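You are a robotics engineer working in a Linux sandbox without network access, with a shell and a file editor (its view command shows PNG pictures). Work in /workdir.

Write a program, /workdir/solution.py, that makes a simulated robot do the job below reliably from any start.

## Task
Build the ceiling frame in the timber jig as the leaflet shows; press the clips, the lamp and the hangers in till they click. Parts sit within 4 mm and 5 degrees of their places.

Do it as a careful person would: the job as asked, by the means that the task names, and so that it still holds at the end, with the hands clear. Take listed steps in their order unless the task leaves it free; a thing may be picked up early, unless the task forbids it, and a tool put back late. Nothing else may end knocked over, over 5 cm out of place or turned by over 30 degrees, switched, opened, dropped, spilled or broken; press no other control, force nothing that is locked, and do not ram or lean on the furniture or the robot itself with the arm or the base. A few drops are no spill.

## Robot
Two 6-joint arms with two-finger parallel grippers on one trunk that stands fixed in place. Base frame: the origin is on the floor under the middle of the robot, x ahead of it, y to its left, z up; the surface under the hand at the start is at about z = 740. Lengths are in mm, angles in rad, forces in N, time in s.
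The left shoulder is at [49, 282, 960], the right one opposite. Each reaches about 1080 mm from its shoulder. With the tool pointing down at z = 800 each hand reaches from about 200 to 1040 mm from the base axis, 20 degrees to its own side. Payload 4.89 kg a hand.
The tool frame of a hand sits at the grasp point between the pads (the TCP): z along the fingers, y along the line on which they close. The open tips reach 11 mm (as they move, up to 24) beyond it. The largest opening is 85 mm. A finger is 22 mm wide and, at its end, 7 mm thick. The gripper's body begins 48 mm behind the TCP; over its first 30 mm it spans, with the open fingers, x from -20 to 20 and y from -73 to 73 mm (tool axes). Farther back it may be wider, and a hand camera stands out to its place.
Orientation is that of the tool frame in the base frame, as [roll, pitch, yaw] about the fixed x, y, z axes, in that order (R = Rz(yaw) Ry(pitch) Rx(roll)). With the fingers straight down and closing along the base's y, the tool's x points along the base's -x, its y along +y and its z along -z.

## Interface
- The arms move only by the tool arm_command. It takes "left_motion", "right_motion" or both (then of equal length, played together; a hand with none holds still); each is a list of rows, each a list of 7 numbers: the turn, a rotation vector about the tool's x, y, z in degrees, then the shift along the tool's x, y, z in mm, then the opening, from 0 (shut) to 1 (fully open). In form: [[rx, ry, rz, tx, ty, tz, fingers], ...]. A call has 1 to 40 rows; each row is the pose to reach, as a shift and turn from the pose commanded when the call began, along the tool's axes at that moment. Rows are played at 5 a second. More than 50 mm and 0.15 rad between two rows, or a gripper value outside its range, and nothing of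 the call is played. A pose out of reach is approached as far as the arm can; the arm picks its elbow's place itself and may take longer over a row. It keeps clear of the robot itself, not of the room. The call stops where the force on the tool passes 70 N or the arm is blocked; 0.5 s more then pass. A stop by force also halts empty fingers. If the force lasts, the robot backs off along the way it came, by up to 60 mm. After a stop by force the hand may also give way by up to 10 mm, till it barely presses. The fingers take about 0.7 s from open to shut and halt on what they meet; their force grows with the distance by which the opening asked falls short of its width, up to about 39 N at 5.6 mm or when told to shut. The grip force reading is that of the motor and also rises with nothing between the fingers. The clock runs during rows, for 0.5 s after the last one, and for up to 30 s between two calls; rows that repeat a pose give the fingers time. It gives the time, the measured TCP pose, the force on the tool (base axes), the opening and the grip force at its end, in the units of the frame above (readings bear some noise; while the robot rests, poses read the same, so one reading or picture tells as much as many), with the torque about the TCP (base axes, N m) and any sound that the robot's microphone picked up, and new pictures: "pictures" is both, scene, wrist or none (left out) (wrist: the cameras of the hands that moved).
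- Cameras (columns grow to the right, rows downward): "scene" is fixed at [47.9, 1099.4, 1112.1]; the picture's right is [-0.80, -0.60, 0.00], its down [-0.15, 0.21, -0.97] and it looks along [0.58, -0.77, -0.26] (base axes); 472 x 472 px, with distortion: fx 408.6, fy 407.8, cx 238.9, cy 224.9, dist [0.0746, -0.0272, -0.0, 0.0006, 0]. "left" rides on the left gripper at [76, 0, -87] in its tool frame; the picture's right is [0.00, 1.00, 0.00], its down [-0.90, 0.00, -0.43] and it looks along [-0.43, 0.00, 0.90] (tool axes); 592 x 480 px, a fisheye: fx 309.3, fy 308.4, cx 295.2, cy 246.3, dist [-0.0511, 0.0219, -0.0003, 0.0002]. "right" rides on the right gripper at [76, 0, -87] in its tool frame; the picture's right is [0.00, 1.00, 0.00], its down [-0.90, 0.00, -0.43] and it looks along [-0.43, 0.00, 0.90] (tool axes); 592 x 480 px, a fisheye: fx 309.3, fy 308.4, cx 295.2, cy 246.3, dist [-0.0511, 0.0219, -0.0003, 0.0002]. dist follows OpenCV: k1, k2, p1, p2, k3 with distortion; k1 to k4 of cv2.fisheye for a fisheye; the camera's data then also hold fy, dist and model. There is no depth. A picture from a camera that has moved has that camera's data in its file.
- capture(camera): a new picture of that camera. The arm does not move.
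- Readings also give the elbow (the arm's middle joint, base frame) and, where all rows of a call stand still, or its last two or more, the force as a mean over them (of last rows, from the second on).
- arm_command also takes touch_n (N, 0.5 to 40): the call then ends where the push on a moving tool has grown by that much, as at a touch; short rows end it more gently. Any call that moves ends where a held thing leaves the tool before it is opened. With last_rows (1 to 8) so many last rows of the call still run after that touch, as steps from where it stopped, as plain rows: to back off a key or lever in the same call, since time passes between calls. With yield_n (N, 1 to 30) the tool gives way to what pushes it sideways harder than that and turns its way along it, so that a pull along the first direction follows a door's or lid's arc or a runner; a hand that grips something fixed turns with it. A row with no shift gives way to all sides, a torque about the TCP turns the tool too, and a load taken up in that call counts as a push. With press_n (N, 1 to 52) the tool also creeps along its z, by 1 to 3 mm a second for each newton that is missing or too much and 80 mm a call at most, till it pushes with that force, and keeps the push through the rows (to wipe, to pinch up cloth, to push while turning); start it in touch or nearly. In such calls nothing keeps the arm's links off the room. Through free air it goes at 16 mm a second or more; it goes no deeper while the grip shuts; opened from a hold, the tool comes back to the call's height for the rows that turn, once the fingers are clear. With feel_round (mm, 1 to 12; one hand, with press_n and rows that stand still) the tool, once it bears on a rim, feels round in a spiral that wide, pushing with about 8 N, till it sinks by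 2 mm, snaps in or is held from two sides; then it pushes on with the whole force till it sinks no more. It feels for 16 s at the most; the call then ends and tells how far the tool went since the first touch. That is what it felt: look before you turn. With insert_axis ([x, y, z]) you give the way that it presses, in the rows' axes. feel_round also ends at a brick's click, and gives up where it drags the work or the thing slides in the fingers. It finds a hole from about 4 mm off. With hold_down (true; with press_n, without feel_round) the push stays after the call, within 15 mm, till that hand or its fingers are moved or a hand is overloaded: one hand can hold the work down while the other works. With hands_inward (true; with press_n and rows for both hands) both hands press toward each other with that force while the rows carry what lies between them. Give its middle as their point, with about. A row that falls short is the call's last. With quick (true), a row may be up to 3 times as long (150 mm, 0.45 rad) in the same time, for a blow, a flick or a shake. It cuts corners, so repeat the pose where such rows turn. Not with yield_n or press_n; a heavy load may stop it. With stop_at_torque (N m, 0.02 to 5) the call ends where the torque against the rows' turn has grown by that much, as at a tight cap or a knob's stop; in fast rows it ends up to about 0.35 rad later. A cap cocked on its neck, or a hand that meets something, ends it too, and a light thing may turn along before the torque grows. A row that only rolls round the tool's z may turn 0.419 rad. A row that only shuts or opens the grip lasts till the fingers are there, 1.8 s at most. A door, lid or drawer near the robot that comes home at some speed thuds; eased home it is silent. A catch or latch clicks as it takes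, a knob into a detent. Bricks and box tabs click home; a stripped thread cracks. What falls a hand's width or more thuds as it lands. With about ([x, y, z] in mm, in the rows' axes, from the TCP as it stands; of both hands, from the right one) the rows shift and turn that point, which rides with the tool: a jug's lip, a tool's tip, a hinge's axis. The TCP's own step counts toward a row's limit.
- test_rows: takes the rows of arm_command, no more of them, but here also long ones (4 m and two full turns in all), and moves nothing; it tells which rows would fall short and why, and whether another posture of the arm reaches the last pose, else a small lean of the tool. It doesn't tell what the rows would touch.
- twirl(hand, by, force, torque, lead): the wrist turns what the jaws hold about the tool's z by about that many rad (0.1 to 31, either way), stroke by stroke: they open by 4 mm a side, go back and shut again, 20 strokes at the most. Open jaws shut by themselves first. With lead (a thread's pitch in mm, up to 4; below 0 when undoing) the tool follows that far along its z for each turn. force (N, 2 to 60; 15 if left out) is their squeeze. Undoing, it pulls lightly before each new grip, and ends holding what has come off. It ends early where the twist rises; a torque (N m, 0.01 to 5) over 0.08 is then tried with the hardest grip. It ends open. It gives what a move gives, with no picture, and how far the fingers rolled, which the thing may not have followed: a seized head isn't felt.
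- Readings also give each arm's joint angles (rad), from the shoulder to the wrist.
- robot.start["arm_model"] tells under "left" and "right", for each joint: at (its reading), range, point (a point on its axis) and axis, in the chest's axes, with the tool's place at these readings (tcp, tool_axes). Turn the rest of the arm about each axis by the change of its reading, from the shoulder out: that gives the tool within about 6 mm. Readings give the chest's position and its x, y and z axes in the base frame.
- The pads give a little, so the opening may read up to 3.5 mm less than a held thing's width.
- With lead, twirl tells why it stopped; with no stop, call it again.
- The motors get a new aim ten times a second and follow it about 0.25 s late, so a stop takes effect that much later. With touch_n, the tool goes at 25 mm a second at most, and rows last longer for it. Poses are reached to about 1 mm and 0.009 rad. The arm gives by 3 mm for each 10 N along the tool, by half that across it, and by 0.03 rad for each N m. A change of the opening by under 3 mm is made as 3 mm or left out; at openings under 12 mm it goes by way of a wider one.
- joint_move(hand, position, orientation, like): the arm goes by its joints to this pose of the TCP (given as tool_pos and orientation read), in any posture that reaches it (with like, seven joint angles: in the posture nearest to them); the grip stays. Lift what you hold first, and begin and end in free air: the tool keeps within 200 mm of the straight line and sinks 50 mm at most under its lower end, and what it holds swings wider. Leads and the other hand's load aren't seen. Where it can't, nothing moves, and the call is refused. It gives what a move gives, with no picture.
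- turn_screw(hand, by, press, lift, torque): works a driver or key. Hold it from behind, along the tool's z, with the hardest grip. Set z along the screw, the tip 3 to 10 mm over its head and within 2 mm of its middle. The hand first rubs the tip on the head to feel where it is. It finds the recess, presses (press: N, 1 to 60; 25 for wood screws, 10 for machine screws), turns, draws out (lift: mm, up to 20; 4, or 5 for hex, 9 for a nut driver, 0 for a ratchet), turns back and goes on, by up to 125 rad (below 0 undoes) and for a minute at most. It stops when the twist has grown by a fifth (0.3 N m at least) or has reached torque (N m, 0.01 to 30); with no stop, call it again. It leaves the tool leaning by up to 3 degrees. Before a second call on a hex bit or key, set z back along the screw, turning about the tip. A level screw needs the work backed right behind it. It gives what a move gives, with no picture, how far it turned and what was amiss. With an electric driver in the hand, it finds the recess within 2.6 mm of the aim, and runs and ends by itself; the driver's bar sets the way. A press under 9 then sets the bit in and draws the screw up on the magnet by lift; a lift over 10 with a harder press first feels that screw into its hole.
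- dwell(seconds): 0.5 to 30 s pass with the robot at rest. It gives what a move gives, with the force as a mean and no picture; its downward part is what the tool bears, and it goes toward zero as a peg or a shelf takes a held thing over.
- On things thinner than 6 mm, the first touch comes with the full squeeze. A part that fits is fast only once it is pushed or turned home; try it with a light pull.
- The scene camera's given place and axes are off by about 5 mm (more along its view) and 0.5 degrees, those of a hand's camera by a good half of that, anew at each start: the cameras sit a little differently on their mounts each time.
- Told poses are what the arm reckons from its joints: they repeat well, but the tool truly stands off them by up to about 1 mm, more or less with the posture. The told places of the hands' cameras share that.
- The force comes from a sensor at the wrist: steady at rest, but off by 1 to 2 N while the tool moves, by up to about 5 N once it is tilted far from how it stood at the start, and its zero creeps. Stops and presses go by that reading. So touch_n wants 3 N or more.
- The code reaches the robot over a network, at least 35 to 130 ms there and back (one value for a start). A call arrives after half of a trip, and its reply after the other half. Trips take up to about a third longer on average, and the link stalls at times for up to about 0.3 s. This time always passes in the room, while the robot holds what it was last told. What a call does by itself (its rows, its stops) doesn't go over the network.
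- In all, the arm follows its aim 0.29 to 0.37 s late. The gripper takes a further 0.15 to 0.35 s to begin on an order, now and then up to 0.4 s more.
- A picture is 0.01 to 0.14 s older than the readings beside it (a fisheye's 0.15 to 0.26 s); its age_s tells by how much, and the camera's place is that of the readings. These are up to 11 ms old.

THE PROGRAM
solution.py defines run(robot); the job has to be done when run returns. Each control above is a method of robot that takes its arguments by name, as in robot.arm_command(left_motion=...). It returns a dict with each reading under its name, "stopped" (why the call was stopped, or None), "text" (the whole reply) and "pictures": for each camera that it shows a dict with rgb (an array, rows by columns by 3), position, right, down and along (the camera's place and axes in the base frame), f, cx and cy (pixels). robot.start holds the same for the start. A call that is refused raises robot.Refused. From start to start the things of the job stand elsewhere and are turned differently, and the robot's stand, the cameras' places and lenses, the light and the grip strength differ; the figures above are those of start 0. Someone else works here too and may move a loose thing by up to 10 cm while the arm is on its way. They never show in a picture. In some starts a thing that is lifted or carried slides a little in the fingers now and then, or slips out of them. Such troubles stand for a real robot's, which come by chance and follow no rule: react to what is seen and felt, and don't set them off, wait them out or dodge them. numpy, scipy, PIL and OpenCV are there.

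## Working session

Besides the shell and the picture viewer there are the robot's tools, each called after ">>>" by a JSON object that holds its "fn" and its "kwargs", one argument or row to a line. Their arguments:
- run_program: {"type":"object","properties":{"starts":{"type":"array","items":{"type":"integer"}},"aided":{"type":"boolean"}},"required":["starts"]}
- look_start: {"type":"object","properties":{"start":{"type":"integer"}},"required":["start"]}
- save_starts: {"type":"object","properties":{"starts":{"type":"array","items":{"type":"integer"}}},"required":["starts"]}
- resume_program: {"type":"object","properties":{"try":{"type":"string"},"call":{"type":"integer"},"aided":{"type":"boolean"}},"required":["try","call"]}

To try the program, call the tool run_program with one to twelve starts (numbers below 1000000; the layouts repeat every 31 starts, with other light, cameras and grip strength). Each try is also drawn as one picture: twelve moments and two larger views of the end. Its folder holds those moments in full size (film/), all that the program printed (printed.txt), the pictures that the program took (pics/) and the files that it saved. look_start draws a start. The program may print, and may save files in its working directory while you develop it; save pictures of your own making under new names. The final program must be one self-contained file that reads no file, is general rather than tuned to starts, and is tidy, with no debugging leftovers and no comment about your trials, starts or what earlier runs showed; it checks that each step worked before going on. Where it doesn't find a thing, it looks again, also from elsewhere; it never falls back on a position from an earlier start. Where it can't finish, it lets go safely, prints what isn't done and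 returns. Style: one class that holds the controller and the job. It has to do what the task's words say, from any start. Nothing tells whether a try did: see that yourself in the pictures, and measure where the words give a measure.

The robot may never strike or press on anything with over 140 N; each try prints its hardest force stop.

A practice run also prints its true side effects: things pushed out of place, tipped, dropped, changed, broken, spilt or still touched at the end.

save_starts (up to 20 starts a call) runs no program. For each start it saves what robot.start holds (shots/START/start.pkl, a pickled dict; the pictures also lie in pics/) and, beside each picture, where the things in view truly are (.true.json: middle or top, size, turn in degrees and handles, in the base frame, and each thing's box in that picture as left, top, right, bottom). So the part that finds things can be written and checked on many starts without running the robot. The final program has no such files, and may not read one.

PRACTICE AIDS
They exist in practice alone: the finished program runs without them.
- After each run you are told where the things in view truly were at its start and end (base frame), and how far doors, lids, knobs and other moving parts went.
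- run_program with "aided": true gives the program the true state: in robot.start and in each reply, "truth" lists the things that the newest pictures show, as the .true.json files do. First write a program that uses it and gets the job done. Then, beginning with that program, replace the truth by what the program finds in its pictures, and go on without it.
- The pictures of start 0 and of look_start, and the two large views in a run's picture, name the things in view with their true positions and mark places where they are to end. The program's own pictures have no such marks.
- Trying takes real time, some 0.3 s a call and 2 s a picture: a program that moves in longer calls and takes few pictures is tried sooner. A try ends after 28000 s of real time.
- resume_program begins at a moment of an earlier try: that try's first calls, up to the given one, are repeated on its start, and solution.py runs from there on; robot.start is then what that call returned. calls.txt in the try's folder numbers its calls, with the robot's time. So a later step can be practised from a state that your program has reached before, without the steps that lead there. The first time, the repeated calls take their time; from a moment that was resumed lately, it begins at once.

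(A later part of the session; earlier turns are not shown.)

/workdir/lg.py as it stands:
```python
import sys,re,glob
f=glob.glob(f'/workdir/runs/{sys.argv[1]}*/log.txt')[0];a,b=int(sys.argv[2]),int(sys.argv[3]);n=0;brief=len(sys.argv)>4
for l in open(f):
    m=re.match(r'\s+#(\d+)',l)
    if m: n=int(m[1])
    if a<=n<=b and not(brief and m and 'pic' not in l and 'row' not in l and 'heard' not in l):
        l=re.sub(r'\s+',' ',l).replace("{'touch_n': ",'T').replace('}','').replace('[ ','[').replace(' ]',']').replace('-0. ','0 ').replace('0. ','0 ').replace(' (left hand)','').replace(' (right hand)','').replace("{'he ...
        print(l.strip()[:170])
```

>>> {"fn": "run_program", "kwargs": {
  "starts": [132,133,134,135,137,143],
  "aided": true
}}

```text
start 132: the program ran to its end; ended at 604 s after 270 calls; force stops 0; side effects: none; picture: runs/021_start132/film.png
truly, at the start (base frame, mm): long channel middle [851.0, 269.0, 753.0], turned -6.0 degrees; blue-ended channel middle [777.0, 501.0, 753.0], turned 165.0 degrees; long channel middle [783.0, 379.0, 753.0], turned 4.0 degrees; blue-ended channel middle [812.0, -166.0, 753.0], turned 1.0 degrees; lamp bracket middle [912.0, -302.0, 753.0], turned -76.0 degrees; cross clip middle [683.0, -390.0, 760.0], turned -176.0 degrees; cross clip middle [903.0, -481.0, 760.0], turned -167.0 degrees; ceiling hanger middle [1005.0, 514.0, 756.0], turned 47.0 degrees; cross clip middle [721.0, -262.0, 760.0], turned 109.0 degrees; cross clip middle [796.0, -460.0, 760.0], turned -139.0 degrees; ceiling hanger middle [801.0, -359.0, 756.0], turned 17.0 degrees; spot lamp middle [1033.0, -230.0, 767.0], turned -17.0 degrees
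truly, at the end (base frame, mm): long channel middle [906.0, 50.0, 765.0], turned -90.0 degrees; blue-ended channel middle [836.0, 125.0, 792.0], turned 180.0 degrees; long channel middle [766.0, 50.0, 765.0], turned -90.0 degrees; blue-ended channel middle [835.0, -25.0, 792.0], turned 0.0 degrees; lamp bracket middle [836.0, 50.0, 783.0], turned -90.0 degrees; cross clip middle [906.0, 125.0, 788.0], turned 90.0 degrees; cross clip middle [906.0, -25.0, 788.0], turned -90.0 degrees; ceiling hanger middle [1106.0, 344.0, 756.0], turned 109.0 degrees; cross clip middle [766.0, 125.0, 788.0], turned 90.0 degrees; cross clip middle [766.0, -25.0, 788.0], turned -90.0 degrees; ceiling hanger middle [835.0, -25.0, 852.0], turned 180.0 degrees; spot lamp middle [836.0, 50.0, 795.0], turned -152.0 degrees
#210 ceiling hanger: the part slipped out of the fingers; looking again
#269 Stopped: a ceiling hanger could not be seated. Not done: ceiling hanger

start 133: the program ran to its end; ended at 612 s after 271 calls; force stops 0; side effects: none; picture: runs/021_start133/film.png
truly, at the start (base frame, mm): long channel middle [711.0, 425.0, 753.0], turned 2.0 degrees; blue-ended channel middle [775.0, 641.0, 753.0], turned 18.0 degrees; long channel middle [702.0, 518.0, 753.0], turned -2.0 degrees; blue-ended channel middle [682.0, -14.0, 753.0], turned 0.0 degrees; lamp bracket middle [902.0, -115.0, 753.0], turned -72.0 degrees; cross clip middle [591.0, -104.0, 760.0], turned 140.0 degrees; cross clip middle [594.0, -224.0, 760.0], turned 13.0 degrees; ceiling hanger middle [942.0, 473.0, 756.0], turned -15.0 degrees; cross clip middle [728.0, -129.0, 760.0], turned -101.0 degrees; cross clip middle [684.0, -217.0, 760.0], turned -91.0 degrees; ceiling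 hanger middle [887.0, -304.0, 756.0], turned -124.0 degrees; spot lamp middle [702.0, -310.0, 767.0], turned 45.0 degrees
truly, at the end (base frame, mm): long channel middle [805.0, 201.0, 765.0], turned -90.0 degrees; blue-ended channel middle [734.0, 125.0, 792.0], turned 0.0 degrees; long channel middle [665.0, 200.0, 765.0], turned 90.0 degrees; blue-ended channel middle [734.0, 276.0, 792.0], turned 0.0 degrees; lamp bracket middle [736.0, 202.0, 783.0], turned -90.0 degrees; cross clip middle [666.0, 125.0, 788.0], turned -90.0 degrees; cross clip middle [805.0, 126.0, 788.0], turned 90.0 degrees; ceiling hanger middle [734.0, 276.0, 852.0], turned 180.0 degrees; cross clip middle [665.0, 275.0, 788.0], turned -90.0 degrees; cross clip middle [805.0, 276.0, 788.0], turned -90.0 degrees; ceiling hanger middle [734.0, 125.0, 852.0], turned 0.0 degrees; spot lamp middle [736.0, 202.0, 795.0], turned -131.0 degrees
#204 ceiling hanger: the part slipped out of the fingers; looking again

start 134: the program ran to its end; ended at 733 s after 309 calls; force stops 0; side effects: none; picture: runs/021_start134/film.png
truly, at the start (base frame, mm): long channel middle [736.0, 268.0, 753.0], turned 1.0 degrees; blue-ended channel middle [735.0, 454.0, 753.0], turned -1.0 degrees; long channel middle [752.0, 356.0, 753.0], turned -4.0 degrees; blue-ended channel middle [708.0, -191.0, 753.0], turned -3.0 degrees; lamp bracket middle [1030.0, -274.0, 753.0], turned 155.0 degrees; cross clip middle [678.0, -473.0, 760.0], turned -64.0 degrees; cross clip middle [630.0, -355.0, 760.0], turned -67.0 degrees; ceiling hanger middle [985.0, 464.0, 756.0], turned 173.0 degrees; cross clip middle [810.0, -302.0, 760.0], turned -32.0 degrees; cross clip middle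 [976.0, -451.0, 760.0], turned 81.0 degrees; ceiling hanger middle [1033.0, -134.0, 756.0], turned -7.0 degrees; spot lamp middle [817.0, -491.0, 767.0], turned -88.0 degrees
truly, at the end (base frame, mm): long channel middle [715.0, 50.0, 765.0], turned -90.0 degrees; blue-ended channel middle [786.0, 125.0, 792.0], turned 0.0 degrees; long channel middle [855.0, 50.0, 765.0], turned -90.0 degrees; blue-ended channel middle [785.0, -25.0, 792.0], turned 0.0 degrees; lamp bracket middle [786.0, 51.0, 783.0], turned -90.0 degrees; cross clip middle [715.0, 125.0, 788.0], turned -90.0 degrees; cross clip middle [855.0, -25.0, 788.0], turned -90.0 degrees; ceiling hanger middle [785.0, -25.0, 852.0], turned 180.0 degrees; cross clip middle [715.0, -25.0, 788.0], turned -90.0 degrees; cross clip middle [855.0, 125.0, 788.0], turned 90.0 degrees; ceiling hanger middle [786.0, 125.0, 852.0], turned -180.0 degrees; spot lamp middle [786.0, 51.0, 795.0], turned -150.0 degrees
#179 lamp bracket: the part does not sit in its place; looking again
#217 ceiling hanger: the part slipped out of the fingers; looking again
#255 ceiling hanger: the part slipped out of the fingers; looking again
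#268 ceiling hanger: the grasp missed; looking again

start 135: the program ran to its end; ended at 642 s after 262 calls; force stops 0; side effects: none; picture: runs/021_start135/film.png
truly, at the start (base frame, mm): long channel middle [858.0, 321.0, 753.0], turned 1.0 degrees; blue-ended channel middle [762.0, 577.0, 753.0], turned 122.0 degrees; long channel middle [808.0, 402.0, 753.0], turned 1.0 degrees; blue-ended channel middle [721.0, -125.0, 753.0], turned -4.0 degrees; lamp bracket middle [899.0, -254.0, 753.0], turned -78.0 degrees; cross clip middle [658.0, -221.0, 760.0], turned 143.0 degrees; cross clip middle [618.0, -315.0, 760.0], turned -95.0 degrees; ceiling hanger middle [927.0, 652.0, 756.0], turned -69.0 degrees; cross clip middle [752.0, -351.0, 760.0], turned 26.0 degrees; cross clip middle [878.0, -389.0, 760.0], turned 15.0 degrees; ceiling hanger middle [1036.0, -266.0, 756.0], turned -112.0 degrees; spot lamp middle [941.0, -120.0, 767.0], turned 108.0 degrees
truly, at the end (base frame, mm): long channel middle [716.0, 100.0, 765.0], turned 90.0 degrees; blue-ended channel middle [785.0, 175.0, 792.0], turned 0.0 degrees; long channel middle [855.0, 100.0, 765.0], turned -90.0 degrees; blue-ended channel middle [785.0, 25.0, 792.0], turned 0.0 degrees; lamp bracket middle [786.0, 101.0, 783.0], turned 90.0 degrees; cross clip middle [716.0, 175.0, 788.0], turned -90.0 degrees; cross clip middle [855.0, 175.0, 788.0], turned -90.0 degrees; ceiling hanger middle [785.0, 25.0, 852.0], turned -180.0 degrees; cross clip middle [716.0, 25.0, 788.0], turned 90.0 degrees; cross clip middle [855.0, 25.0, 788.0], turned 90.0 degrees; ceiling hanger middle [785.0, 175.0, 852.0], turned 180.0 degrees; spot lamp middle [786.0, 101.0,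 795.0], turned -118.0 degrees

start 137: the program ran to its end; ended at 549 s after 266 calls; force stops 0; side effects: none; picture: runs/021_start137/film.png
truly, at the start (base frame, mm): long channel middle [711.0, 218.0, 753.0], turned 4.0 degrees; blue-ended channel middle [740.0, 512.0, 753.0], turned 154.0 degrees; long channel middle [706.0, 322.0, 753.0], turned 1.0 degrees; blue-ended channel middle [670.0, -224.0, 753.0], turned 0.0 degrees; lamp bracket middle [986.0, -422.0, 753.0], turned 36.0 degrees; cross clip middle [758.0, -376.0, 760.0], turned -158.0 degrees; cross clip middle [614.0, -540.0, 760.0], turned -111.0 degrees; ceiling hanger middle [1046.0, 392.0, 756.0], turned 89.0 degrees; cross clip middle [657.0, -308.0, 760.0], turned 177.0 degrees; cross clip middle [768.0, -522.0, 760.0], turned -140.0 degrees; ceiling hanger middle [900.0, -254.0, 756.0], turned 85.0 degrees; spot lamp middle [610.0, -409.0, 767.0], turned -115.0 degrees
truly, at the end (base frame, mm): long channel middle [805.0, 0.0, 765.0], turned -90.0 degrees; blue-ended channel middle [736.0, 74.0, 792.0], turned -180.0 degrees; long channel middle [665.0, 0.0, 765.0], turned -90.0 degrees; blue-ended channel middle [735.0, -75.0, 792.0], turned 0.0 degrees; lamp bracket middle [735.0, 0.0, 783.0], turned 90.0 degrees; cross clip middle [666.0, -75.0, 788.0], turned -90.0 degrees; cross clip middle [805.0, 75.0, 788.0], turned -90.0 degrees; ceiling hanger middle [735.0, -75.0, 852.0], turned 180.0 degrees; cross clip middle [805.0, -75.0, 788.0], turned -90.0 degrees; cross clip middle [665.0, 75.0, 788.0], turned -90.0 degrees; ceiling hanger middle [736.0, 74.0, 852.0], turned 180.0 degrees; spot lamp middle [735.0, 0.0, 795.0], turned 180.0 degrees

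start 143: the program ran to its end; ended at 1011 s after 357 calls; force stops 0; side effects: none; picture: runs/021_start143/film.png
truly, at the start (base frame, mm): long channel middle [782.0, 266.0, 753.0], turned -5.0 degrees; blue-ended channel middle [718.0, 572.0, 753.0], turned 27.0 degrees; long channel middle [774.0, 384.0, 753.0], turned 11.0 degrees; blue-ended channel middle [793.0, -179.0, 753.0], turned 179.0 degrees; lamp bracket middle [909.0, -289.0, 753.0], turned 99.0 degrees; cross clip middle [627.0, -263.0, 760.0], turned 1.0 degrees; cross clip middle [683.0, -374.0, 760.0], turned -77.0 degrees; ceiling hanger middle [990.0, 300.0, 756.0], turned -67.0 degrees; cross clip middle [613.0, -145.0, 760.0], turned 94.0 degrees; cross clip middle [862.0, -423.0, 760.0], turned 59.0 degrees; ceiling hanger middle [981.0, 32.0, 756.0], turned 80.0 degrees; spot lamp middle [1037.0, -361.0, 767.0], turned -174.0 degrees
truly, at the end (base frame, mm): long channel middle [855.0, 49.0, 765.0], turned -90.0 degrees; blue-ended channel middle [785.0, 124.0, 792.0], turned 0.0 degrees; long channel middle [715.0, 50.0, 765.0], turned -90.0 degrees; blue-ended channel middle [785.0, -26.0, 792.0], turned -180.0 degrees; lamp bracket middle [786.0, 50.0, 783.0], turned 90.0 degrees; cross clip middle [855.0, 124.0, 788.0], turned 90.0 degrees; cross clip middle [855.0, -26.0, 788.0], turned -90.0 degrees; ceiling hanger middle [785.0, -26.0, 852.0], turned 180.0 degrees; cross clip middle [715.0, 125.0, 788.0], turned 90.0 degrees; cross clip middle [715.0, -25.0, 788.0], turned 90.0 degrees; ceiling hanger middle [785.0, 124.0, 852.0], turned -180.0 degrees; spot lamp middle [786.0, 50.0, 795.0], turned -165.0 degrees
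#223 ceiling hanger: the part slipped out of the fingers; looking again
#268 ceiling hanger: the fingers met something; looking again
#280 ceiling hanger: the fingers met something; looking again
#292 ceiling hanger: the fingers met something; looking again
#304 ceiling hanger: the fingers met something; looking again
#316 ceiling hanger: the fingers met something; looking again
#328 ceiling hanger: the fingers met something; looking again
```

```bash
cd /workdir; ls runs | tail -12; wc -l src/*.py; python lg.py 021_start132 190 280 b | cut -c1-220
```

```text
020_start124
020_start126
020_start128
020_start129
020_start130
020_start131
021_start132
021_start133
021_start134
021_start135
021_start137
021_start143
  134 src/a_geom.py
   51 src/b_arm.py
  180 src/c_parts.py
  646 src/d_vision.py
  228 src/e_plan.py
  403 src/f_job.py
 1642 total
#190 pic 46
inhand [-0.4 0.1 1.2 0 1.7 0.1] e0.72
HELD true [16.5 1.1 28.2] mine [16.2 0.2 28.5] tilt 0 2 yaw -152.0 30
fit jig [0.2 0.2 0.3 0 -0.1 0.] e0.78 c0.57 sh0.93
#193 t400 r 19 T6 [828.1 44.7 828.1] F [0.5 2. 0.2] w 43.9 row 19: touch
* touch [0.3 -0.3 1.6]
#195 t403 r 3 [828.3 44.8 825.8] F [0.2 -0.4 20.5] w 43.9 'snap'
#200 pic 47
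fit jig [0.1 -0.1 0.7 0 -0.1 -0.] e0.67 c0.40 sh0.93
fit spot l [0.4 -0.2 0 0 0 0.] e0.74 c0.80 sh0.86
* seated [0.4 -0.2 0 0 0 0.] 0.74
== ceiling hanger direct left cost 4.9 from [1007.2 513.5 756.] to [835.9 124.8 792.3] tilt 45,45
#204 pic 48
* close [0 0.5 2. -0.2 0 0.] 0.86 0.99
#209 pic 49
inhand [0.2 -0.2 -0.2 -0.1 0.2 0.2] e0.94
HELD true [-17.2 0.4 -3.4] mine [-17.4 -0.3 -2.6] tilt 90 90 yaw 53.0 -39
#210 t440 l 35 [913.1 298.2 878.] F [0.7 1.4 -0.2] w 0.0 row 20: the held thing left the tool
!! ceiling hanger: the part slipped out of the fingers; looking again
#214 pic 50
fit jig [-0.2 0 0.2 0 0 -0.] e0.76 c0.57 sh0.98
#216 pic 51
fit jig [0.5 -0.1 -0.3 0 0 -0.] e0.80 c0.57 sh0.85
#218 pic 52
fit jig [0.4 0.9 -0.9 0 0 0.] e0.75 c0.64 sh0.56
* askew (array([1105.9, 344. , 757.3]), array([-1. , -0.1, 0.]), np.float64(0.702027160148699), np.float64(0.675252314165316)) [np.float64(0.7572556654790983)]
relocated True [1106.4 343.5 756.] [-1. 0 0.] true [([1106.0, 344.0, 756.0], 90)]
== ceiling hanger RELAY right cost 6.9 from [801. -359. 756.] to [740.1 -188.1 756.] tilt 0,0
#221 pic 53
* close [0.1 -0.6 0.1 0 0 -0.] 0.92 0.75
#226 pic 54
inhand [-0.4 0 -0.2 0 -0.6 0.1] e0.87
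HELD true [-24.8 0.8 14.3] mine [-25. 0 14.3] tilt 90 89 yaw -167.0 12
#228 pic 55
inhand [0.2 0.1 0 0 -0.1 0.] e0.83
HELD true [-24.2 -0.3 15.] mine [-24.8 0.1 14.2] tilt 91 90 yaw -49.0 131
#230 t510 r 10 T4 [757.9 -218.8 770.7] F [0.3 -0.6 1.4] w 32.0 row 7: touch
== ceiling hanger direct right cost 4.9 from [770 -240 756.] to [835.9 -25.2 792.3] tilt 45,45
#234 pic 56
* close [-0.2 0.7 0.1 0.4 0 -0.] 0.86 0.99
#239 pic 57
inhand [0.3 0.3 -0.1 0.2 0.1 -0.3] e0.93
HELD true [-17.9 0.2 -2.6] mine [-18.1 0.5 -3.1] tilt 90 90 yaw 106.0 46
#241 pic 58
inhand [-0.3 -0.1 0.6 0 0.1 0.1] e0.93
HELD true [-17.9 0.7 -2.8] mine [-18.4 0.4 -2.5] tilt 0 0 yaw 180.0 0
fit jig [0.1 0.2 0.4 0 0 -0.1] e0.74 c0.52 sh0.86
#244 t540 r 9 T6 [824.4 -25.2 838.5] F [-0.9 1.4 -0.6] w 32.0 row 9: touch
* touch [-0.5 0.1 0.7]
#246 t543 r 3 [824.5 -25.3 836.8] F [-2.5 0.1 18.6] w 32.0 'snap'
#251 pic 59
fit jig [0.5 0.1 0.4 0 0 -0.] e0.70 c0.55 sh0.86
fit ceilin [-1.2 -0.1 0 0 0 -0.3] e0.73 c0.63 sh1.00
* seated [-1.2 -0.1 0 0 0 -0.3] 0.73
== ceiling hanger None
#254 pic 60
#256 pic 61
#258 pic 62
#260 pic 63
#263 pic 64
#265 pic 65
#267 pic 66
#269 pic 67
survey [836. 124. 792.] 180 [('jig', 836, 50, 0.79), ('leaf', 1190, 83, 0.75), ('ceil', 1105, 344, 0.66)] [2.04 -1.19 -2.59 -0.24 0.24 -0.1] [1.71 -0.08 2.7 -0.02 0.03 -0
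== ceiling hanger None
!! Stopped: a ceiling hanger could not be seated. Not done: ceiling hanger
```

```bash
cd /workdir; cat src/c_parts.py; cat src/e_plan.py
```

```text
# ---------------------------------------------------------------- the gripper and the things of the job

TABLE = 740.0
LENS = np.array([76.0, 0.0, -87.0])  # the hand's camera in the tool frame
BITE = 9.0  # a grasp's point lies this far behind the fingertips
AS_BUILT, UPSIDE_DOWN, ON_SIDE, ON_END = np.eye(4), turn("x", 180), turn("x", 90), turn("y", 90)


def gripper_pieces(opening):
    half, tip = opening / 2, tip_reach(opening)
    finger = [box((-11, 11), (half, half + 7.5), (tip - 37.5, tip)),
              prism("x", (-13.5, 13.5), [(half + 7, tip - 12), (half + 11, tip - 14), (half + 31, tip - 49),
                                         (half + 28, tip - 57), (half + 2, tip - 50), (half + 2, tip - 38)]),
              prism("x", (-19.5, 19.5), [(half + 1, tip - 42), (half + 9, tip - 38), (half + 14, tip - 46),
                                         (20, -83), (6, -77)]),
              prism("x", (-19.5, 19.5), [(half + 32, tip - 51), (half + 17, tip - 51), (25, -95), (71, -95)])]
    return [piece for part in finger for piece in mirrored(part, "y")] + [box((-20, 20), (-30, 30), (-130, -55))]


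@functools.cache
def hand_balls(opening):
    """Centres and radii of balls that cover the hand with its camera."""
    pieces = gripper_pieces(opening)
    points = np.vstack([shape(7, black=pieces[:4]).points, shape(16, black=pieces[4:]).points, *pieces])
    points = np.vstack([points, np.unique((points * (0, 1, 1)).round(1), axis=0)])
    wrist = [(0, 0, z, 43) for z in range(-112, -243, -26)]
    return np.vstack([np.c_[points, np.zeros(len(points))], wrist, [(-48, 0, -110, 26), (48, 0, -115, 24)],
                      [(82, y, -99, 23) for y in (-12, 12)]])


def distances(sort, points):
    """A lower bound of the distance from points in its frame to the bulk of a thing; negative inside."""
    planes = np.float32(sort.bulk.planes)
    heights = np.float32(points) @ planes[:, :3].T + planes[:, 3]
    return np.maximum.reduceat(heights, sort.bulk.firsts, axis=-1).min(axis=-1)


def kind(name, body, bulk, rests, count=1, yaws=(0, 360), berth=0.0, twins=2, doubt=0):
    """A sort of thing. Rests: the ways in which it can lie, the usual one first. Berth: room that is left round it.

    Twins: how many turns about z leave it the same. Doubt: how far a first guess may be off along its length.
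    """
    middle = (body.corners.min(axis=0) + body.corners.max(axis=0)) / 2
    rests = [rest @ shift(*-middle) for rest in rests]
    return Record(name=name, body=body, bulk=shape(10, black=bulk), middle=middle, count=count, berth=berth,
                  doubt=doubt, grasps=[],
                  rests=[shift(z=TABLE - apply(rest, body.corners)[:, 2].min()) @ rest for rest in rests],
                  twins=np.array([turn("z", 360 * k / twins) for k in range(twins)]), yaws=np.arange(*yaws, 7.5),
                  radius=np.linalg.norm(body.corners - middle, axis=1).max())


def add_grasps(sort, width, headings, points, firm=True, leans=(0,), bite=BITE):
    """Grasps at points (x, y, z, cost) that close along y turned by each heading, from all round that line.

    Only a firm grasp serves to seat the part. The others, which may lean against its faces, fetch it from afar.
    """
    for point, heading, lean, tilt in itertools.product(points, headings, leans, range(0, 360, 15)):
        hand = hand_balls(round(width + 2 + abs(lean) / 2))
        pose = (shift(*point[:3]) @ turn("z", heading) @ turn("x", lean) @ turn("y", tilt) @ DOWN
                @ shift(z=bite - tip_reach(width)))
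        if (distances(sort, apply(pose, hand[:, :3])) - hand[:, 3]).min() > 0.4 and (lean == 0 or pose[2, 2] < -0.6):
            sort.grasps.append(Record(pose=pose, width=width, cost=point[3], firm=firm))


@functools.cache
def gripper_kind(opening):
    pieces = gripper_pieces(opening)
    return kind("gripper", shape(50, black=pieces), pieces, [])


def fingertips_kind():
    """The outline that the fully open fingertips show to the hand's camera."""
    near = [(12.5, y, z) for y, z in ((43.1, -26.7), (48.4, -26.7), (43, 5.6), (47.9, 5.6))]
    far = [(-9.5, y, z) for y, z in ((42.1, -26.7), (48.4, -26.7), (42.3, 11.2), (47.9, 11.2))]
    pieces = mirrored(np.array(near + far), "y")
    return kind("fingertips", shape(1.5, black=pieces), pieces, [])


def jig_kind():
    wood = [box((-136.3, 136.3), (-156.5, 156.5), (0, 11.7))]
    for across, along, middle, end, top in (("x", "y", 70, 141, 25), ("y", "x", 75, 121, 52)):
        def wall(face, back):
            return [(face, 11.7), (face, top - 6), (face + np.sign(back - face) * 3, top), (back, top), (back, 11.7)]
        wood += mirrored(prism(across, (middle - 41, middle + 41), wall(end, end + 12)), "xy")
        for side in (1, -1):
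            wood += mirrored(prism(along, (end - 17, end), wall(middle + side * 31, middle + side * 41)), "xy")
    return kind("jig", shape(5, wood=wood), wood, [AS_BUILT], yaws=(-90, 90))


def leaflet_kind():
    body = shape(12, paper=[prism("x", (-210, 210), [(-96, 0), (-93, 0), (30, 264), (27, 265)])],
                 unseen=[box((-210, 210), (-93, 96), (0, 2)), prism("x", (-120, 120), [(-91, 2), (96, 2), (30, 260)])])
    return kind("leaflet", body, [body.corners], [AS_BUILT], yaws=(-135, -44), berth=8.0, doubt=22)


def channel_kind(name, half, paint):
    def length(*xs):
        return ([box(xs, (-29.6, 29.6), (0, 1.5))] + mirrored(box(xs, (29, 29.6), (1.5, 26.4)), "y")
                + mirrored(box(xs, (24, 29.6), (26.4, 27)), "y"))
    ends = length(-half, paint - half) + length(half - paint, half) if paint else []
    sort = kind(name, shape(4.5, steel=length(paint - half, half - paint), blue=ends),
                [box((-half, half), (-30, 30), (0, 27))], [AS_BUILT, UPSIDE_DOWN, ON_SIDE], 2, doubt=22)
    add_grasps(sort, 60, (0, 180), [(x, 0, z, (x / 50) ** 2 + (z - 14) / 8)
                                    for x in (-70, -40, -20, 0, 20, 40, 70) for z in (14, 18)])
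    add_grasps(sort, 61, (0, 180), [(x, 0, 22, 4 + (x / 50) ** 2) for x in (-70, -35, 0, 35, 70)], False, (-12, 12))
    for grasp in sort.grasps:  # a hold is better if an end, or the paint's edge, shows in the hand's camera
        x, _, z = (apply(inverse(grasp.pose), [(half - paint, 0, 0), (paint - half, 0, 0)]) - LENS).T
        grasp.cost += 0 if (np.abs(np.degrees(np.arctan2(x, z)) + 19) < 35).any() else 4
    return sort


def clip_kind():
    leg = prism("x", (32, 32.7), [(side * y, z) for side in (1, -1) for y, z in ((23, 11.1), (23, 5.3), (18.6, 0))])
    body = shape(3, yellow=[box((-32.7, 32.7), (-27, 27), (39, 39.7))] + mirrored(leg, "x")
                 + mirrored(box((32, 32.7), (-27, 27), (11.1, 39)), "x"))
    sort = kind("cross clip", body, [box((-33.1, 33.1), (-27, 27), (0, 40))],
                [AS_BUILT, UPSIDE_DOWN, ON_SIDE, ON_END], 4)
    add_grasps(sort, 66.2, (90, 270), [(0, 0, 27, 0), (0, 0, 31, 0.4), (0, 15, 27, 2.5), (0, -15, 27, 2.5)])
    add_grasps(sort, 54, (0, 180), [(x, 0, 32, 9) for x in (-26, 0, 26)])
    add_grasps(sort, 67, (90, 270), [(0, 0, 25, 4)], False, (-14, 14))
    return sort


def bracket_kind():
    body = shape(3, white=[box((-40, 40), (-50, 50), (10, 11.2))] + hoop(23.4, 27.8, (11.2, 25.6), 24)
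                 + mirrored(box((-36, 36), (47.5, 49.5), (0, 10)), "y"))
    sort = kind("lamp bracket", body, [box((-40, 40), (-50, 50), (0, 12)), barrel([(28, 12), (28, 26)], 12)],
                [AS_BUILT, UPSIDE_DOWN])
    add_grasps(sort, 54, range(15, 360, 30), [(0, 0, 23.5, 0), (0, 0, 27.5, 1)])
    return sort


def lamp_kind():
    can = [(19.4, 0), (22.8, 3.3), (22.8, 35.6)]
    flange, fins = [(26.9, 35.6), (26.9, 39.8)], [(21.5, 39.8), (21.5, 69.6)]
    body = shape(3, steel=[barrel(can, 24)], black=[barrel(flange, 24), barrel(fins, 24)],
                 unseen=[barrel([(12, 69.5), (12, 70)], 24)])
    sort = kind("spot lamp", body, [barrel(rings, 12) for rings in (can[::2], flange, fins)],
                [turn("y", 83), turn("y", 99), AS_BUILT, UPSIDE_DOWN], twins=24)
    add_grasps(sort, 44, range(0, 360, 30), [(0, 0, 56, 0)])
    add_grasps(sort, 46, range(0, 360, 30), [(0, 0, 19, 4)], firm=False)
    for grasp in sort.grasps:  # the hand's camera tells little about a lamp that it sees end on
        grasp.cost += 4 if unit(apply(grasp.pose, LENS) - (0, 0, 70))[2] > 0.8 else 0
    return sort


def hanger_kind():
    foot = prism("x", (-16, 16), [(side * y, z) for side in (1, -1) for y, z in ((19.2, 0), (23, 7.2), (23, 14))])
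    plate = box((-16, 16), (-28, 28), (14, 16))
    cage = mirrored(box((-16, 16), (14.6, 16), (16, 50)), "y") + [box((-16, 16), (-16, 16), (50, 52))]
    ring = apply(shift(z=110.6) @ turn("x", 90), barrel([(9.4, -1.3), (9.4, 1.3)], 14))
    body = shape(3, black=[foot], green=[box((-15, 15), (-14.6, 14.6), (16, 50))],
                 unseen=[plate, barrel([(2.7, 52), (2.7, 101.5)], 14), ring] + cage)
    bulk = [np.vstack([foot, plate]), box((-16, 16), (-16, 16), (16, 52)), barrel([(3, 52), (3, 102)], 12),
            box((-10, 10), (-2, 2), (101, 121))]
    sort = kind("ceiling hanger", body, bulk, [ON_END, AS_BUILT, turn("x", 104), turn("x", 72)], 2)
    add_grasps(sort, 32, (0, 180), [(0, 0, 35, 0), (4, 0, 35, 0.2), (-4, 0, 35, 0.2), (4, 0, 42, 1), (-4, 0, 42, 1)])
    add_grasps(sort, 30, (90, 270), [(0, 0, 35, 0.5), (0, 0, 42, 1)])
    add_grasps(sort, 6, range(0, 360, 15), [(0, 0, 72, 3), (0, 0, 86, 4)], firm=False)
    add_grasps(sort, 6, range(0, 360, 15), [(0, 0, 72, 9), (0, 0, 86, 10)], firm=False, bite=5.5)
    return sort


JIG, LEAFLET, CLIP, BRACKET = jig_kind(), leaflet_kind(), clip_kind(), bracket_kind()
LONG, BLUE = channel_kind("long channel", 140.3, 0), channel_kind("blue-ended channel", 120.3, 20.3)
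LAMP, HANGER, FINGERTIPS = lamp_kind(), hanger_kind(), fingertips_kind()
SORTS = (JIG, LEAFLET, BLUE, LONG, CLIP, BRACKET, HANGER, LAMP)  # the most distinct first
ACROSS = turn("z", 90)

# The leaflet's steps: each part's places in the jig, how far it sinks in, and the shifts along the jig's x at which
# to press it till it clicks.
STEPS = [Record(kind=LONG, places=[shift(x, 0, 12) @ ACROSS for x in (70, -70)], entry=14, presses=[]),
         Record(kind=BLUE, places=[shift(0, y, 39) for y in (75, -75)], entry=14, presses=[]),
         Record(kind=CLIP, places=[shift(x, y, 27.8) @ ACROSS for x in (70, -70) for y in (75, -75)],
                entry=39, presses=[0]),
         Record(kind=BRACKET, places=[shift(z=29.8) @ ACROSS], entry=39, presses=[]),
         Record(kind=LAMP, places=[shift(z=20)], entry=48, presses=[0]),
         Record(kind=HANGER, places=[shift(0, y, 52.3) for y in (75, -75)], entry=16, presses=[0, 2.5, -2.5, -5, 5])]


# ---------------------------------------------------------------- planning

HOVER = 55.0  # the hand looks at a part from this far above its grasp


def raised(poses, height):
    return shift(z=height) @ poses


def backed(tools, distance):
    """Tool poses drawn back as nearly upward as the jaws allow."""
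    jaws = tools[..., :3, 1]
    result = tools.copy()
    result[..., :3, 3] += distance * unit(UP - jaws * jaws[..., 2:])
    return result


def clearance(hand, poses, balls, things):
    """For each tool pose, the least gap from the balls and the arm to any thing; -1 if the pose is not allowed."""
    poses = np.reshape(poses, (-1, 4, 4))
    _, allowed, skeleton = posture(hand, poses)
    points = np.hstack([balls[:, :3] @ poses[:, :3, :3].transpose(0, 2, 1) + poses[:, None, :3, 3], skeleton])
    radii = np.broadcast_to(np.r_[balls[:, 3], np.full(skeleton.shape[1], 60.0)], points.shape[:2])
    allowed &= (points[..., 2] - radii).min(axis=1) > TABLE + 1.5
    allowed &= (np.linalg.norm(skeleton[:, :5, :2], axis=2) > 260).all(axis=1)  # clear of the trunk
    gaps = np.full(points.shape[:2], 30.0)
    for thing in things:
        local, corners = apply(inverse(thing.pose), points), thing.kind.bulk.corners
        reach = radii + thing.kind.berth
        near = np.maximum(corners.min(axis=0) - local, local - corners.max(axis=0)).max(axis=2) < reach + 30
        if near.any():
            gaps[near] = np.minimum(gaps[near], distances(thing.kind, local[near]) - reach[near])
    return np.where(allowed, gaps.min(axis=1), -1.0)


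def between(hand, start, end, stride):
    """Poses from start to end on a straight line, turning the way that the arm's joints allow."""
    first, last = posture(hand, [start, end])[0]
    change = last - first
    swing = np.abs(change[[0, 4, 5]]).sum() + abs(change[1] + change[2] - change[3])
    by_joints = apart(start, end)[1] > 20 or abs(change[5]) > 2
    turning = swing if by_joints else np.radians(apart(start, end)[1])
    count = int(max(np.linalg.norm(end[:3, 3] - start[:3, 3]) / stride, turning / 0.13)) + 1
    poses = []
    for share in np.arange(1, count + 1) / count:
        pose = (tool_axes(hand, first + change * share) if by_joints
                else start @ nudge(as_nudge(inverse(start) @ end) * share))
        pose[:3, 3] = start[:3, 3] + (end[:3, 3] - start[:3, 3]) * share
        poses.append(pose)
    return poses


def halfway(hand, start, end, share, position):
    """A pose at this position that has made a share of the turn from start to end."""
    first, last = posture(hand, [start, end])[0]
    return shift(*position) @ tool_axes(hand, first + (last - first) * share)


def route(hand, start, end, balls, things, stride):
    """A free way between two poses: straight if possible, else over or round what is in the way; or None."""
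    a, b = start[:3, 3], end[:3, 3]
    ways = [[]] + [[raised(start, max(top - a[2], 0)), raised(end, max(top - b[2], 0))]
                   for top in max(a[2], b[2]) + np.array([0, 25, 50, 90, 140, 220])]
    chance = np.random.default_rng(0)
    home = SHOULDER * (1, 1 if hand == "left" else -1, 1) + (450, 0, 0)
    for _ in range(150):
        shares = np.sort(chance.choice([0, 0.5, 1], 2))
        spots = [spot + (home - spot) * chance.uniform(0, 0.7) * (1, chance.uniform(), 0)
                 + chance.uniform(-1, 1, 3) * (30, 60, 0) + UP * chance.choice([0, 30, 60, 120, 200])
                 for spot in (a, b)]
        ways.append([halfway(hand, start, end, share, spot) for share, spot in zip(shares, spots)])

    def length(way):
        return np.linalg.norm(np.diff([pose[:3, 3] for pose in [start, *way, end]], axis=0) * (1, 1, 1.5), axis=1).sum()
    ends = clearance(hand, [start, end], balls, things).clip(0)
    for margin in (18.0, 6.0):
        for way in sorted(ways, key=length):
            stops = [start, *way, end]
            poses = np.array([pose for here, there in zip(stops, stops[1:]) if max(apart(here, there)) > 0.01
                              for pose in between(hand, here, there, stride)] or [end])
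            if posture(hand, poses)[1].all():
                needed = np.min([gap - 1 + 0.15 * np.linalg.norm(poses[:, :3, 3] - spot, axis=1)
                                 for gap, spot in zip(ends, (a, b))], axis=0).clip(None, margin)
                if all((clearance(hand, poses[k::3], balls, things) >= needed[k::3]).all()
                       for k in range(min(3, len(poses)))):
                    return list(poses)
    return None


def lookouts(hand, spot, yaw, things):
    """Free poses from which a hand, turned by so many degrees, sees a spot; the best first."""
    heading = np.degrees(np.arctan2(*(spot - SHOULDER * (1, 1 if hand == "left" else -1, 1))[1::-1]))
    poses = np.array([shift(*spot) @ turn("z", heading) @ turn("y", -lean) @ turn("x", yaw / 4) @ shift(z=distance)
                      @ turn("z", yaw) @ DOWN for lean in (0, 15, 30, 45, 60) for distance in (160, 210, 280)])
    return poses[clearance(hand, poses, hand_balls(FULL_OPENING), things) > 25]


def strain(hand, tools):
    """How awkward tool poses are for an arm; inf if out of reach, on the spot or hovering, or if far from level."""
    flat = tools.reshape(-1, 4, 4)
    cost = np.where((np.abs(flat[:, 2, 1]) < 0.72) & (flat[:, 2, 2] < -0.2), 0.0, np.inf)
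    usable = flat[cost == 0]
    extra = (np.degrees(np.arccos(-usable[:, 2, 2].clip(-1, 1))) / 40) ** 2 + 18 * np.abs(usable[:, 2, 1])
    for height in (0, HOVER + 15):
        joints = posture(hand, backed(usable, height))[0]
        slack = np.minimum(joints - JOINT_LOW, JOINT_HIGH - joints).min(axis=1)
        extra += np.where(slack > 0.08, 0.05 / slack.clip(0.08), np.inf)
    cost[cost == 0] = extra
    return cost.reshape(tools.shape[:-2])


def access(hand, tool, width, things, extras=(24, 14, 9)):
    """The cost of coming down to a grasp between other things, and the opening that leaves the most room."""
    poses = np.array([backed(tool, height) for height in (0, 12, 28, HOVER)])
    best = (np.inf, width + extras[-1])
    if clearance(hand, poses, hand_balls(round(width)), things).min() > 1:
        for extra in extras:
            opening = min(round(width + extra), FULL_OPENING)
            gap = min(clearance(hand, poses, hand_balls(opening), things).min(), (opening - width) * 0.75)
            if gap > 1:
                best = min(best, (12 / gap, opening))
            if gap > 8:
                break
    return best


def cheapest(costs, check, limit=60):
    """The entry of a cost table that is least once the slow, further cost of check(index) is added."""
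    best = (np.inf, None)
    for flat in np.argsort(costs, axis=None)[:limit]:
        index = np.unravel_index(flat, costs.shape)
        if costs[index] + 2.5 >= best[0]:
            break
        total = costs[index] + check(index)
        if total < best[0]:
            best = (total, index)
    return best


def grasp_costs(part, poses, seating):
    """For each hand, pose and grasp, how awkward it is to hold the part there."""
    grasps = part.kind.grasps
    costs = np.array([strain(hand, poses[:, None] @ [grasp.pose for grasp in grasps]) for hand in HANDS])
    return costs + [grasp.cost / 2 if grasp.firm or not seating else np.inf for grasp in grasps]


def picks(part, pose, things, barred=()):
    """For each hand and grasp, the cost of taking a part from a pose."""
    costs = grasp_costs(part, pose[None], False)[:, 0]
    for side, k in np.argwhere(np.isfinite(costs)):
        grasp = part.kind.grasps[k]
        cost = np.inf if (side, k) in barred else access(HANDS[side], pose @ grasp.pose, grasp.width, things)[0]
        costs[side, k] += cost
    return costs


def transfer(part, taking, ends, things, seating):
    """The best way to bring a part to one of some poses with one grasp, given the costs of taking it; or None."""
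    grasps = part.kind.grasps

    def check(index):
        side, end, k = index
        return access(HANDS[side], ends[end] @ grasps[k].pose, grasps[k].width, things, (14, 9))[0]
    cost, index = cheapest(taking[:, None] + grasp_costs(part, ends, seating), check, 200)
    if index is None:
        return None
    side, end, k = index
    return Record(cost=cost, part=part, hand=HANDS[side], grasp=grasps[k], end=ends[end], key=(side, k), direct=seating)


def free_spots(part, things, top, count=8):
    """Open places on the table for setting a part down, the best for both arms first."""
    spots = np.array([(x, y, TABLE + 10) for x in range(350, 1000, 30) for y in range(-450, 700, 30)], float)
    gaps = np.min([distances(thing.kind, apply(inverse(thing.pose), spots)) for thing in things], axis=0)
    gaps = np.minimum(gaps, -beyond(top, spots)) - min(part.kind.radius, 65)
    reach = np.hypot(spots[:, 0] - SHOULDER[0], np.abs(spots[:, 1]) + SHOULDER[1])
    costs = np.where(gaps > 5, (reach - 700).clip(0) / 50 + (60 - gaps).clip(0) / 12, np.inf)
    chosen = []
    while len(chosen) < count and np.isfinite(costs.min()):
        chosen.append(spots[costs.argmin()])
        costs[np.linalg.norm(spots - chosen[-1], axis=1) < 80] = np.inf
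    return chosen


def rests_at(part, spot, things, top):
    """The poses in which a part can be set down at a spot."""
    sort = part.kind
    rests = sort.rests[:1] + [rest for rest in sort.rests[1:] if np.abs(rest[2, :3]).max() > 0.999]
    poses = []
    for rest, yaw in itertools.product(rests, range(0, 360, 30)):
        pose = shift(*spot[:2]) @ turn("z", yaw) @ rest
        points = apply(pose, sort.bulk.points)
        if beyond(top, points).max() < -15 and all(distances(thing.kind, apply(inverse(thing.pose), points)).min() > 12
                                                   for thing in things):
            poses.append(pose)
    return np.array(poses).reshape(-1, 4, 4)


def resting_places(held, things, top):
    """The poses in which a part can be set down with the present hold, the easiest first."""
    results = []
    for spot in free_spots(held.part, things, top):
        poses = rests_at(held.part, spot, things, top)
        tools = poses @ inverse(held.offset)
        costs = strain(held.hand, tools) + [apart(pose, held.part.pose)[0] / 100 for pose in poses]
        cost, index = cheapest(costs, lambda k: access(held.hand, tools[k], held.grasp.width, things, (14, 9))[0], 8)
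        results += [(cost, poses[index])] if index else []
    return [pose for _, pose in sorted(results, key=lambda result: result[0])]


def relay(part, taking, ends, things, top):
    """The first of two transfers that bring a part to its seat by way of a spot on the table, or None."""
    best, seating = None, grasp_costs(part, ends, True).min(axis=1)
    for spot in free_spots(part, things, top):
        poses = rests_at(part, spot, things, top)
        there = grasp_costs(part, poses, False)
        rough = sum((there + other[:, None]).min(axis=(0, 2), initial=np.inf) for other in (taking, seating))
        for k in np.argsort(rough)[:min(3, np.isfinite(rough).sum())]:
            first = transfer(part, taking, poses[k:k + 1], things, False)
            second = first and transfer(part, picks(part, poses[k], things), ends, things, True)
            if second and (best is None or first.cost + second.cost < best.cost):
                first.cost += second.cost
                best = first
        if best and best.cost < 12 + taking.min():
            break
    return best
```

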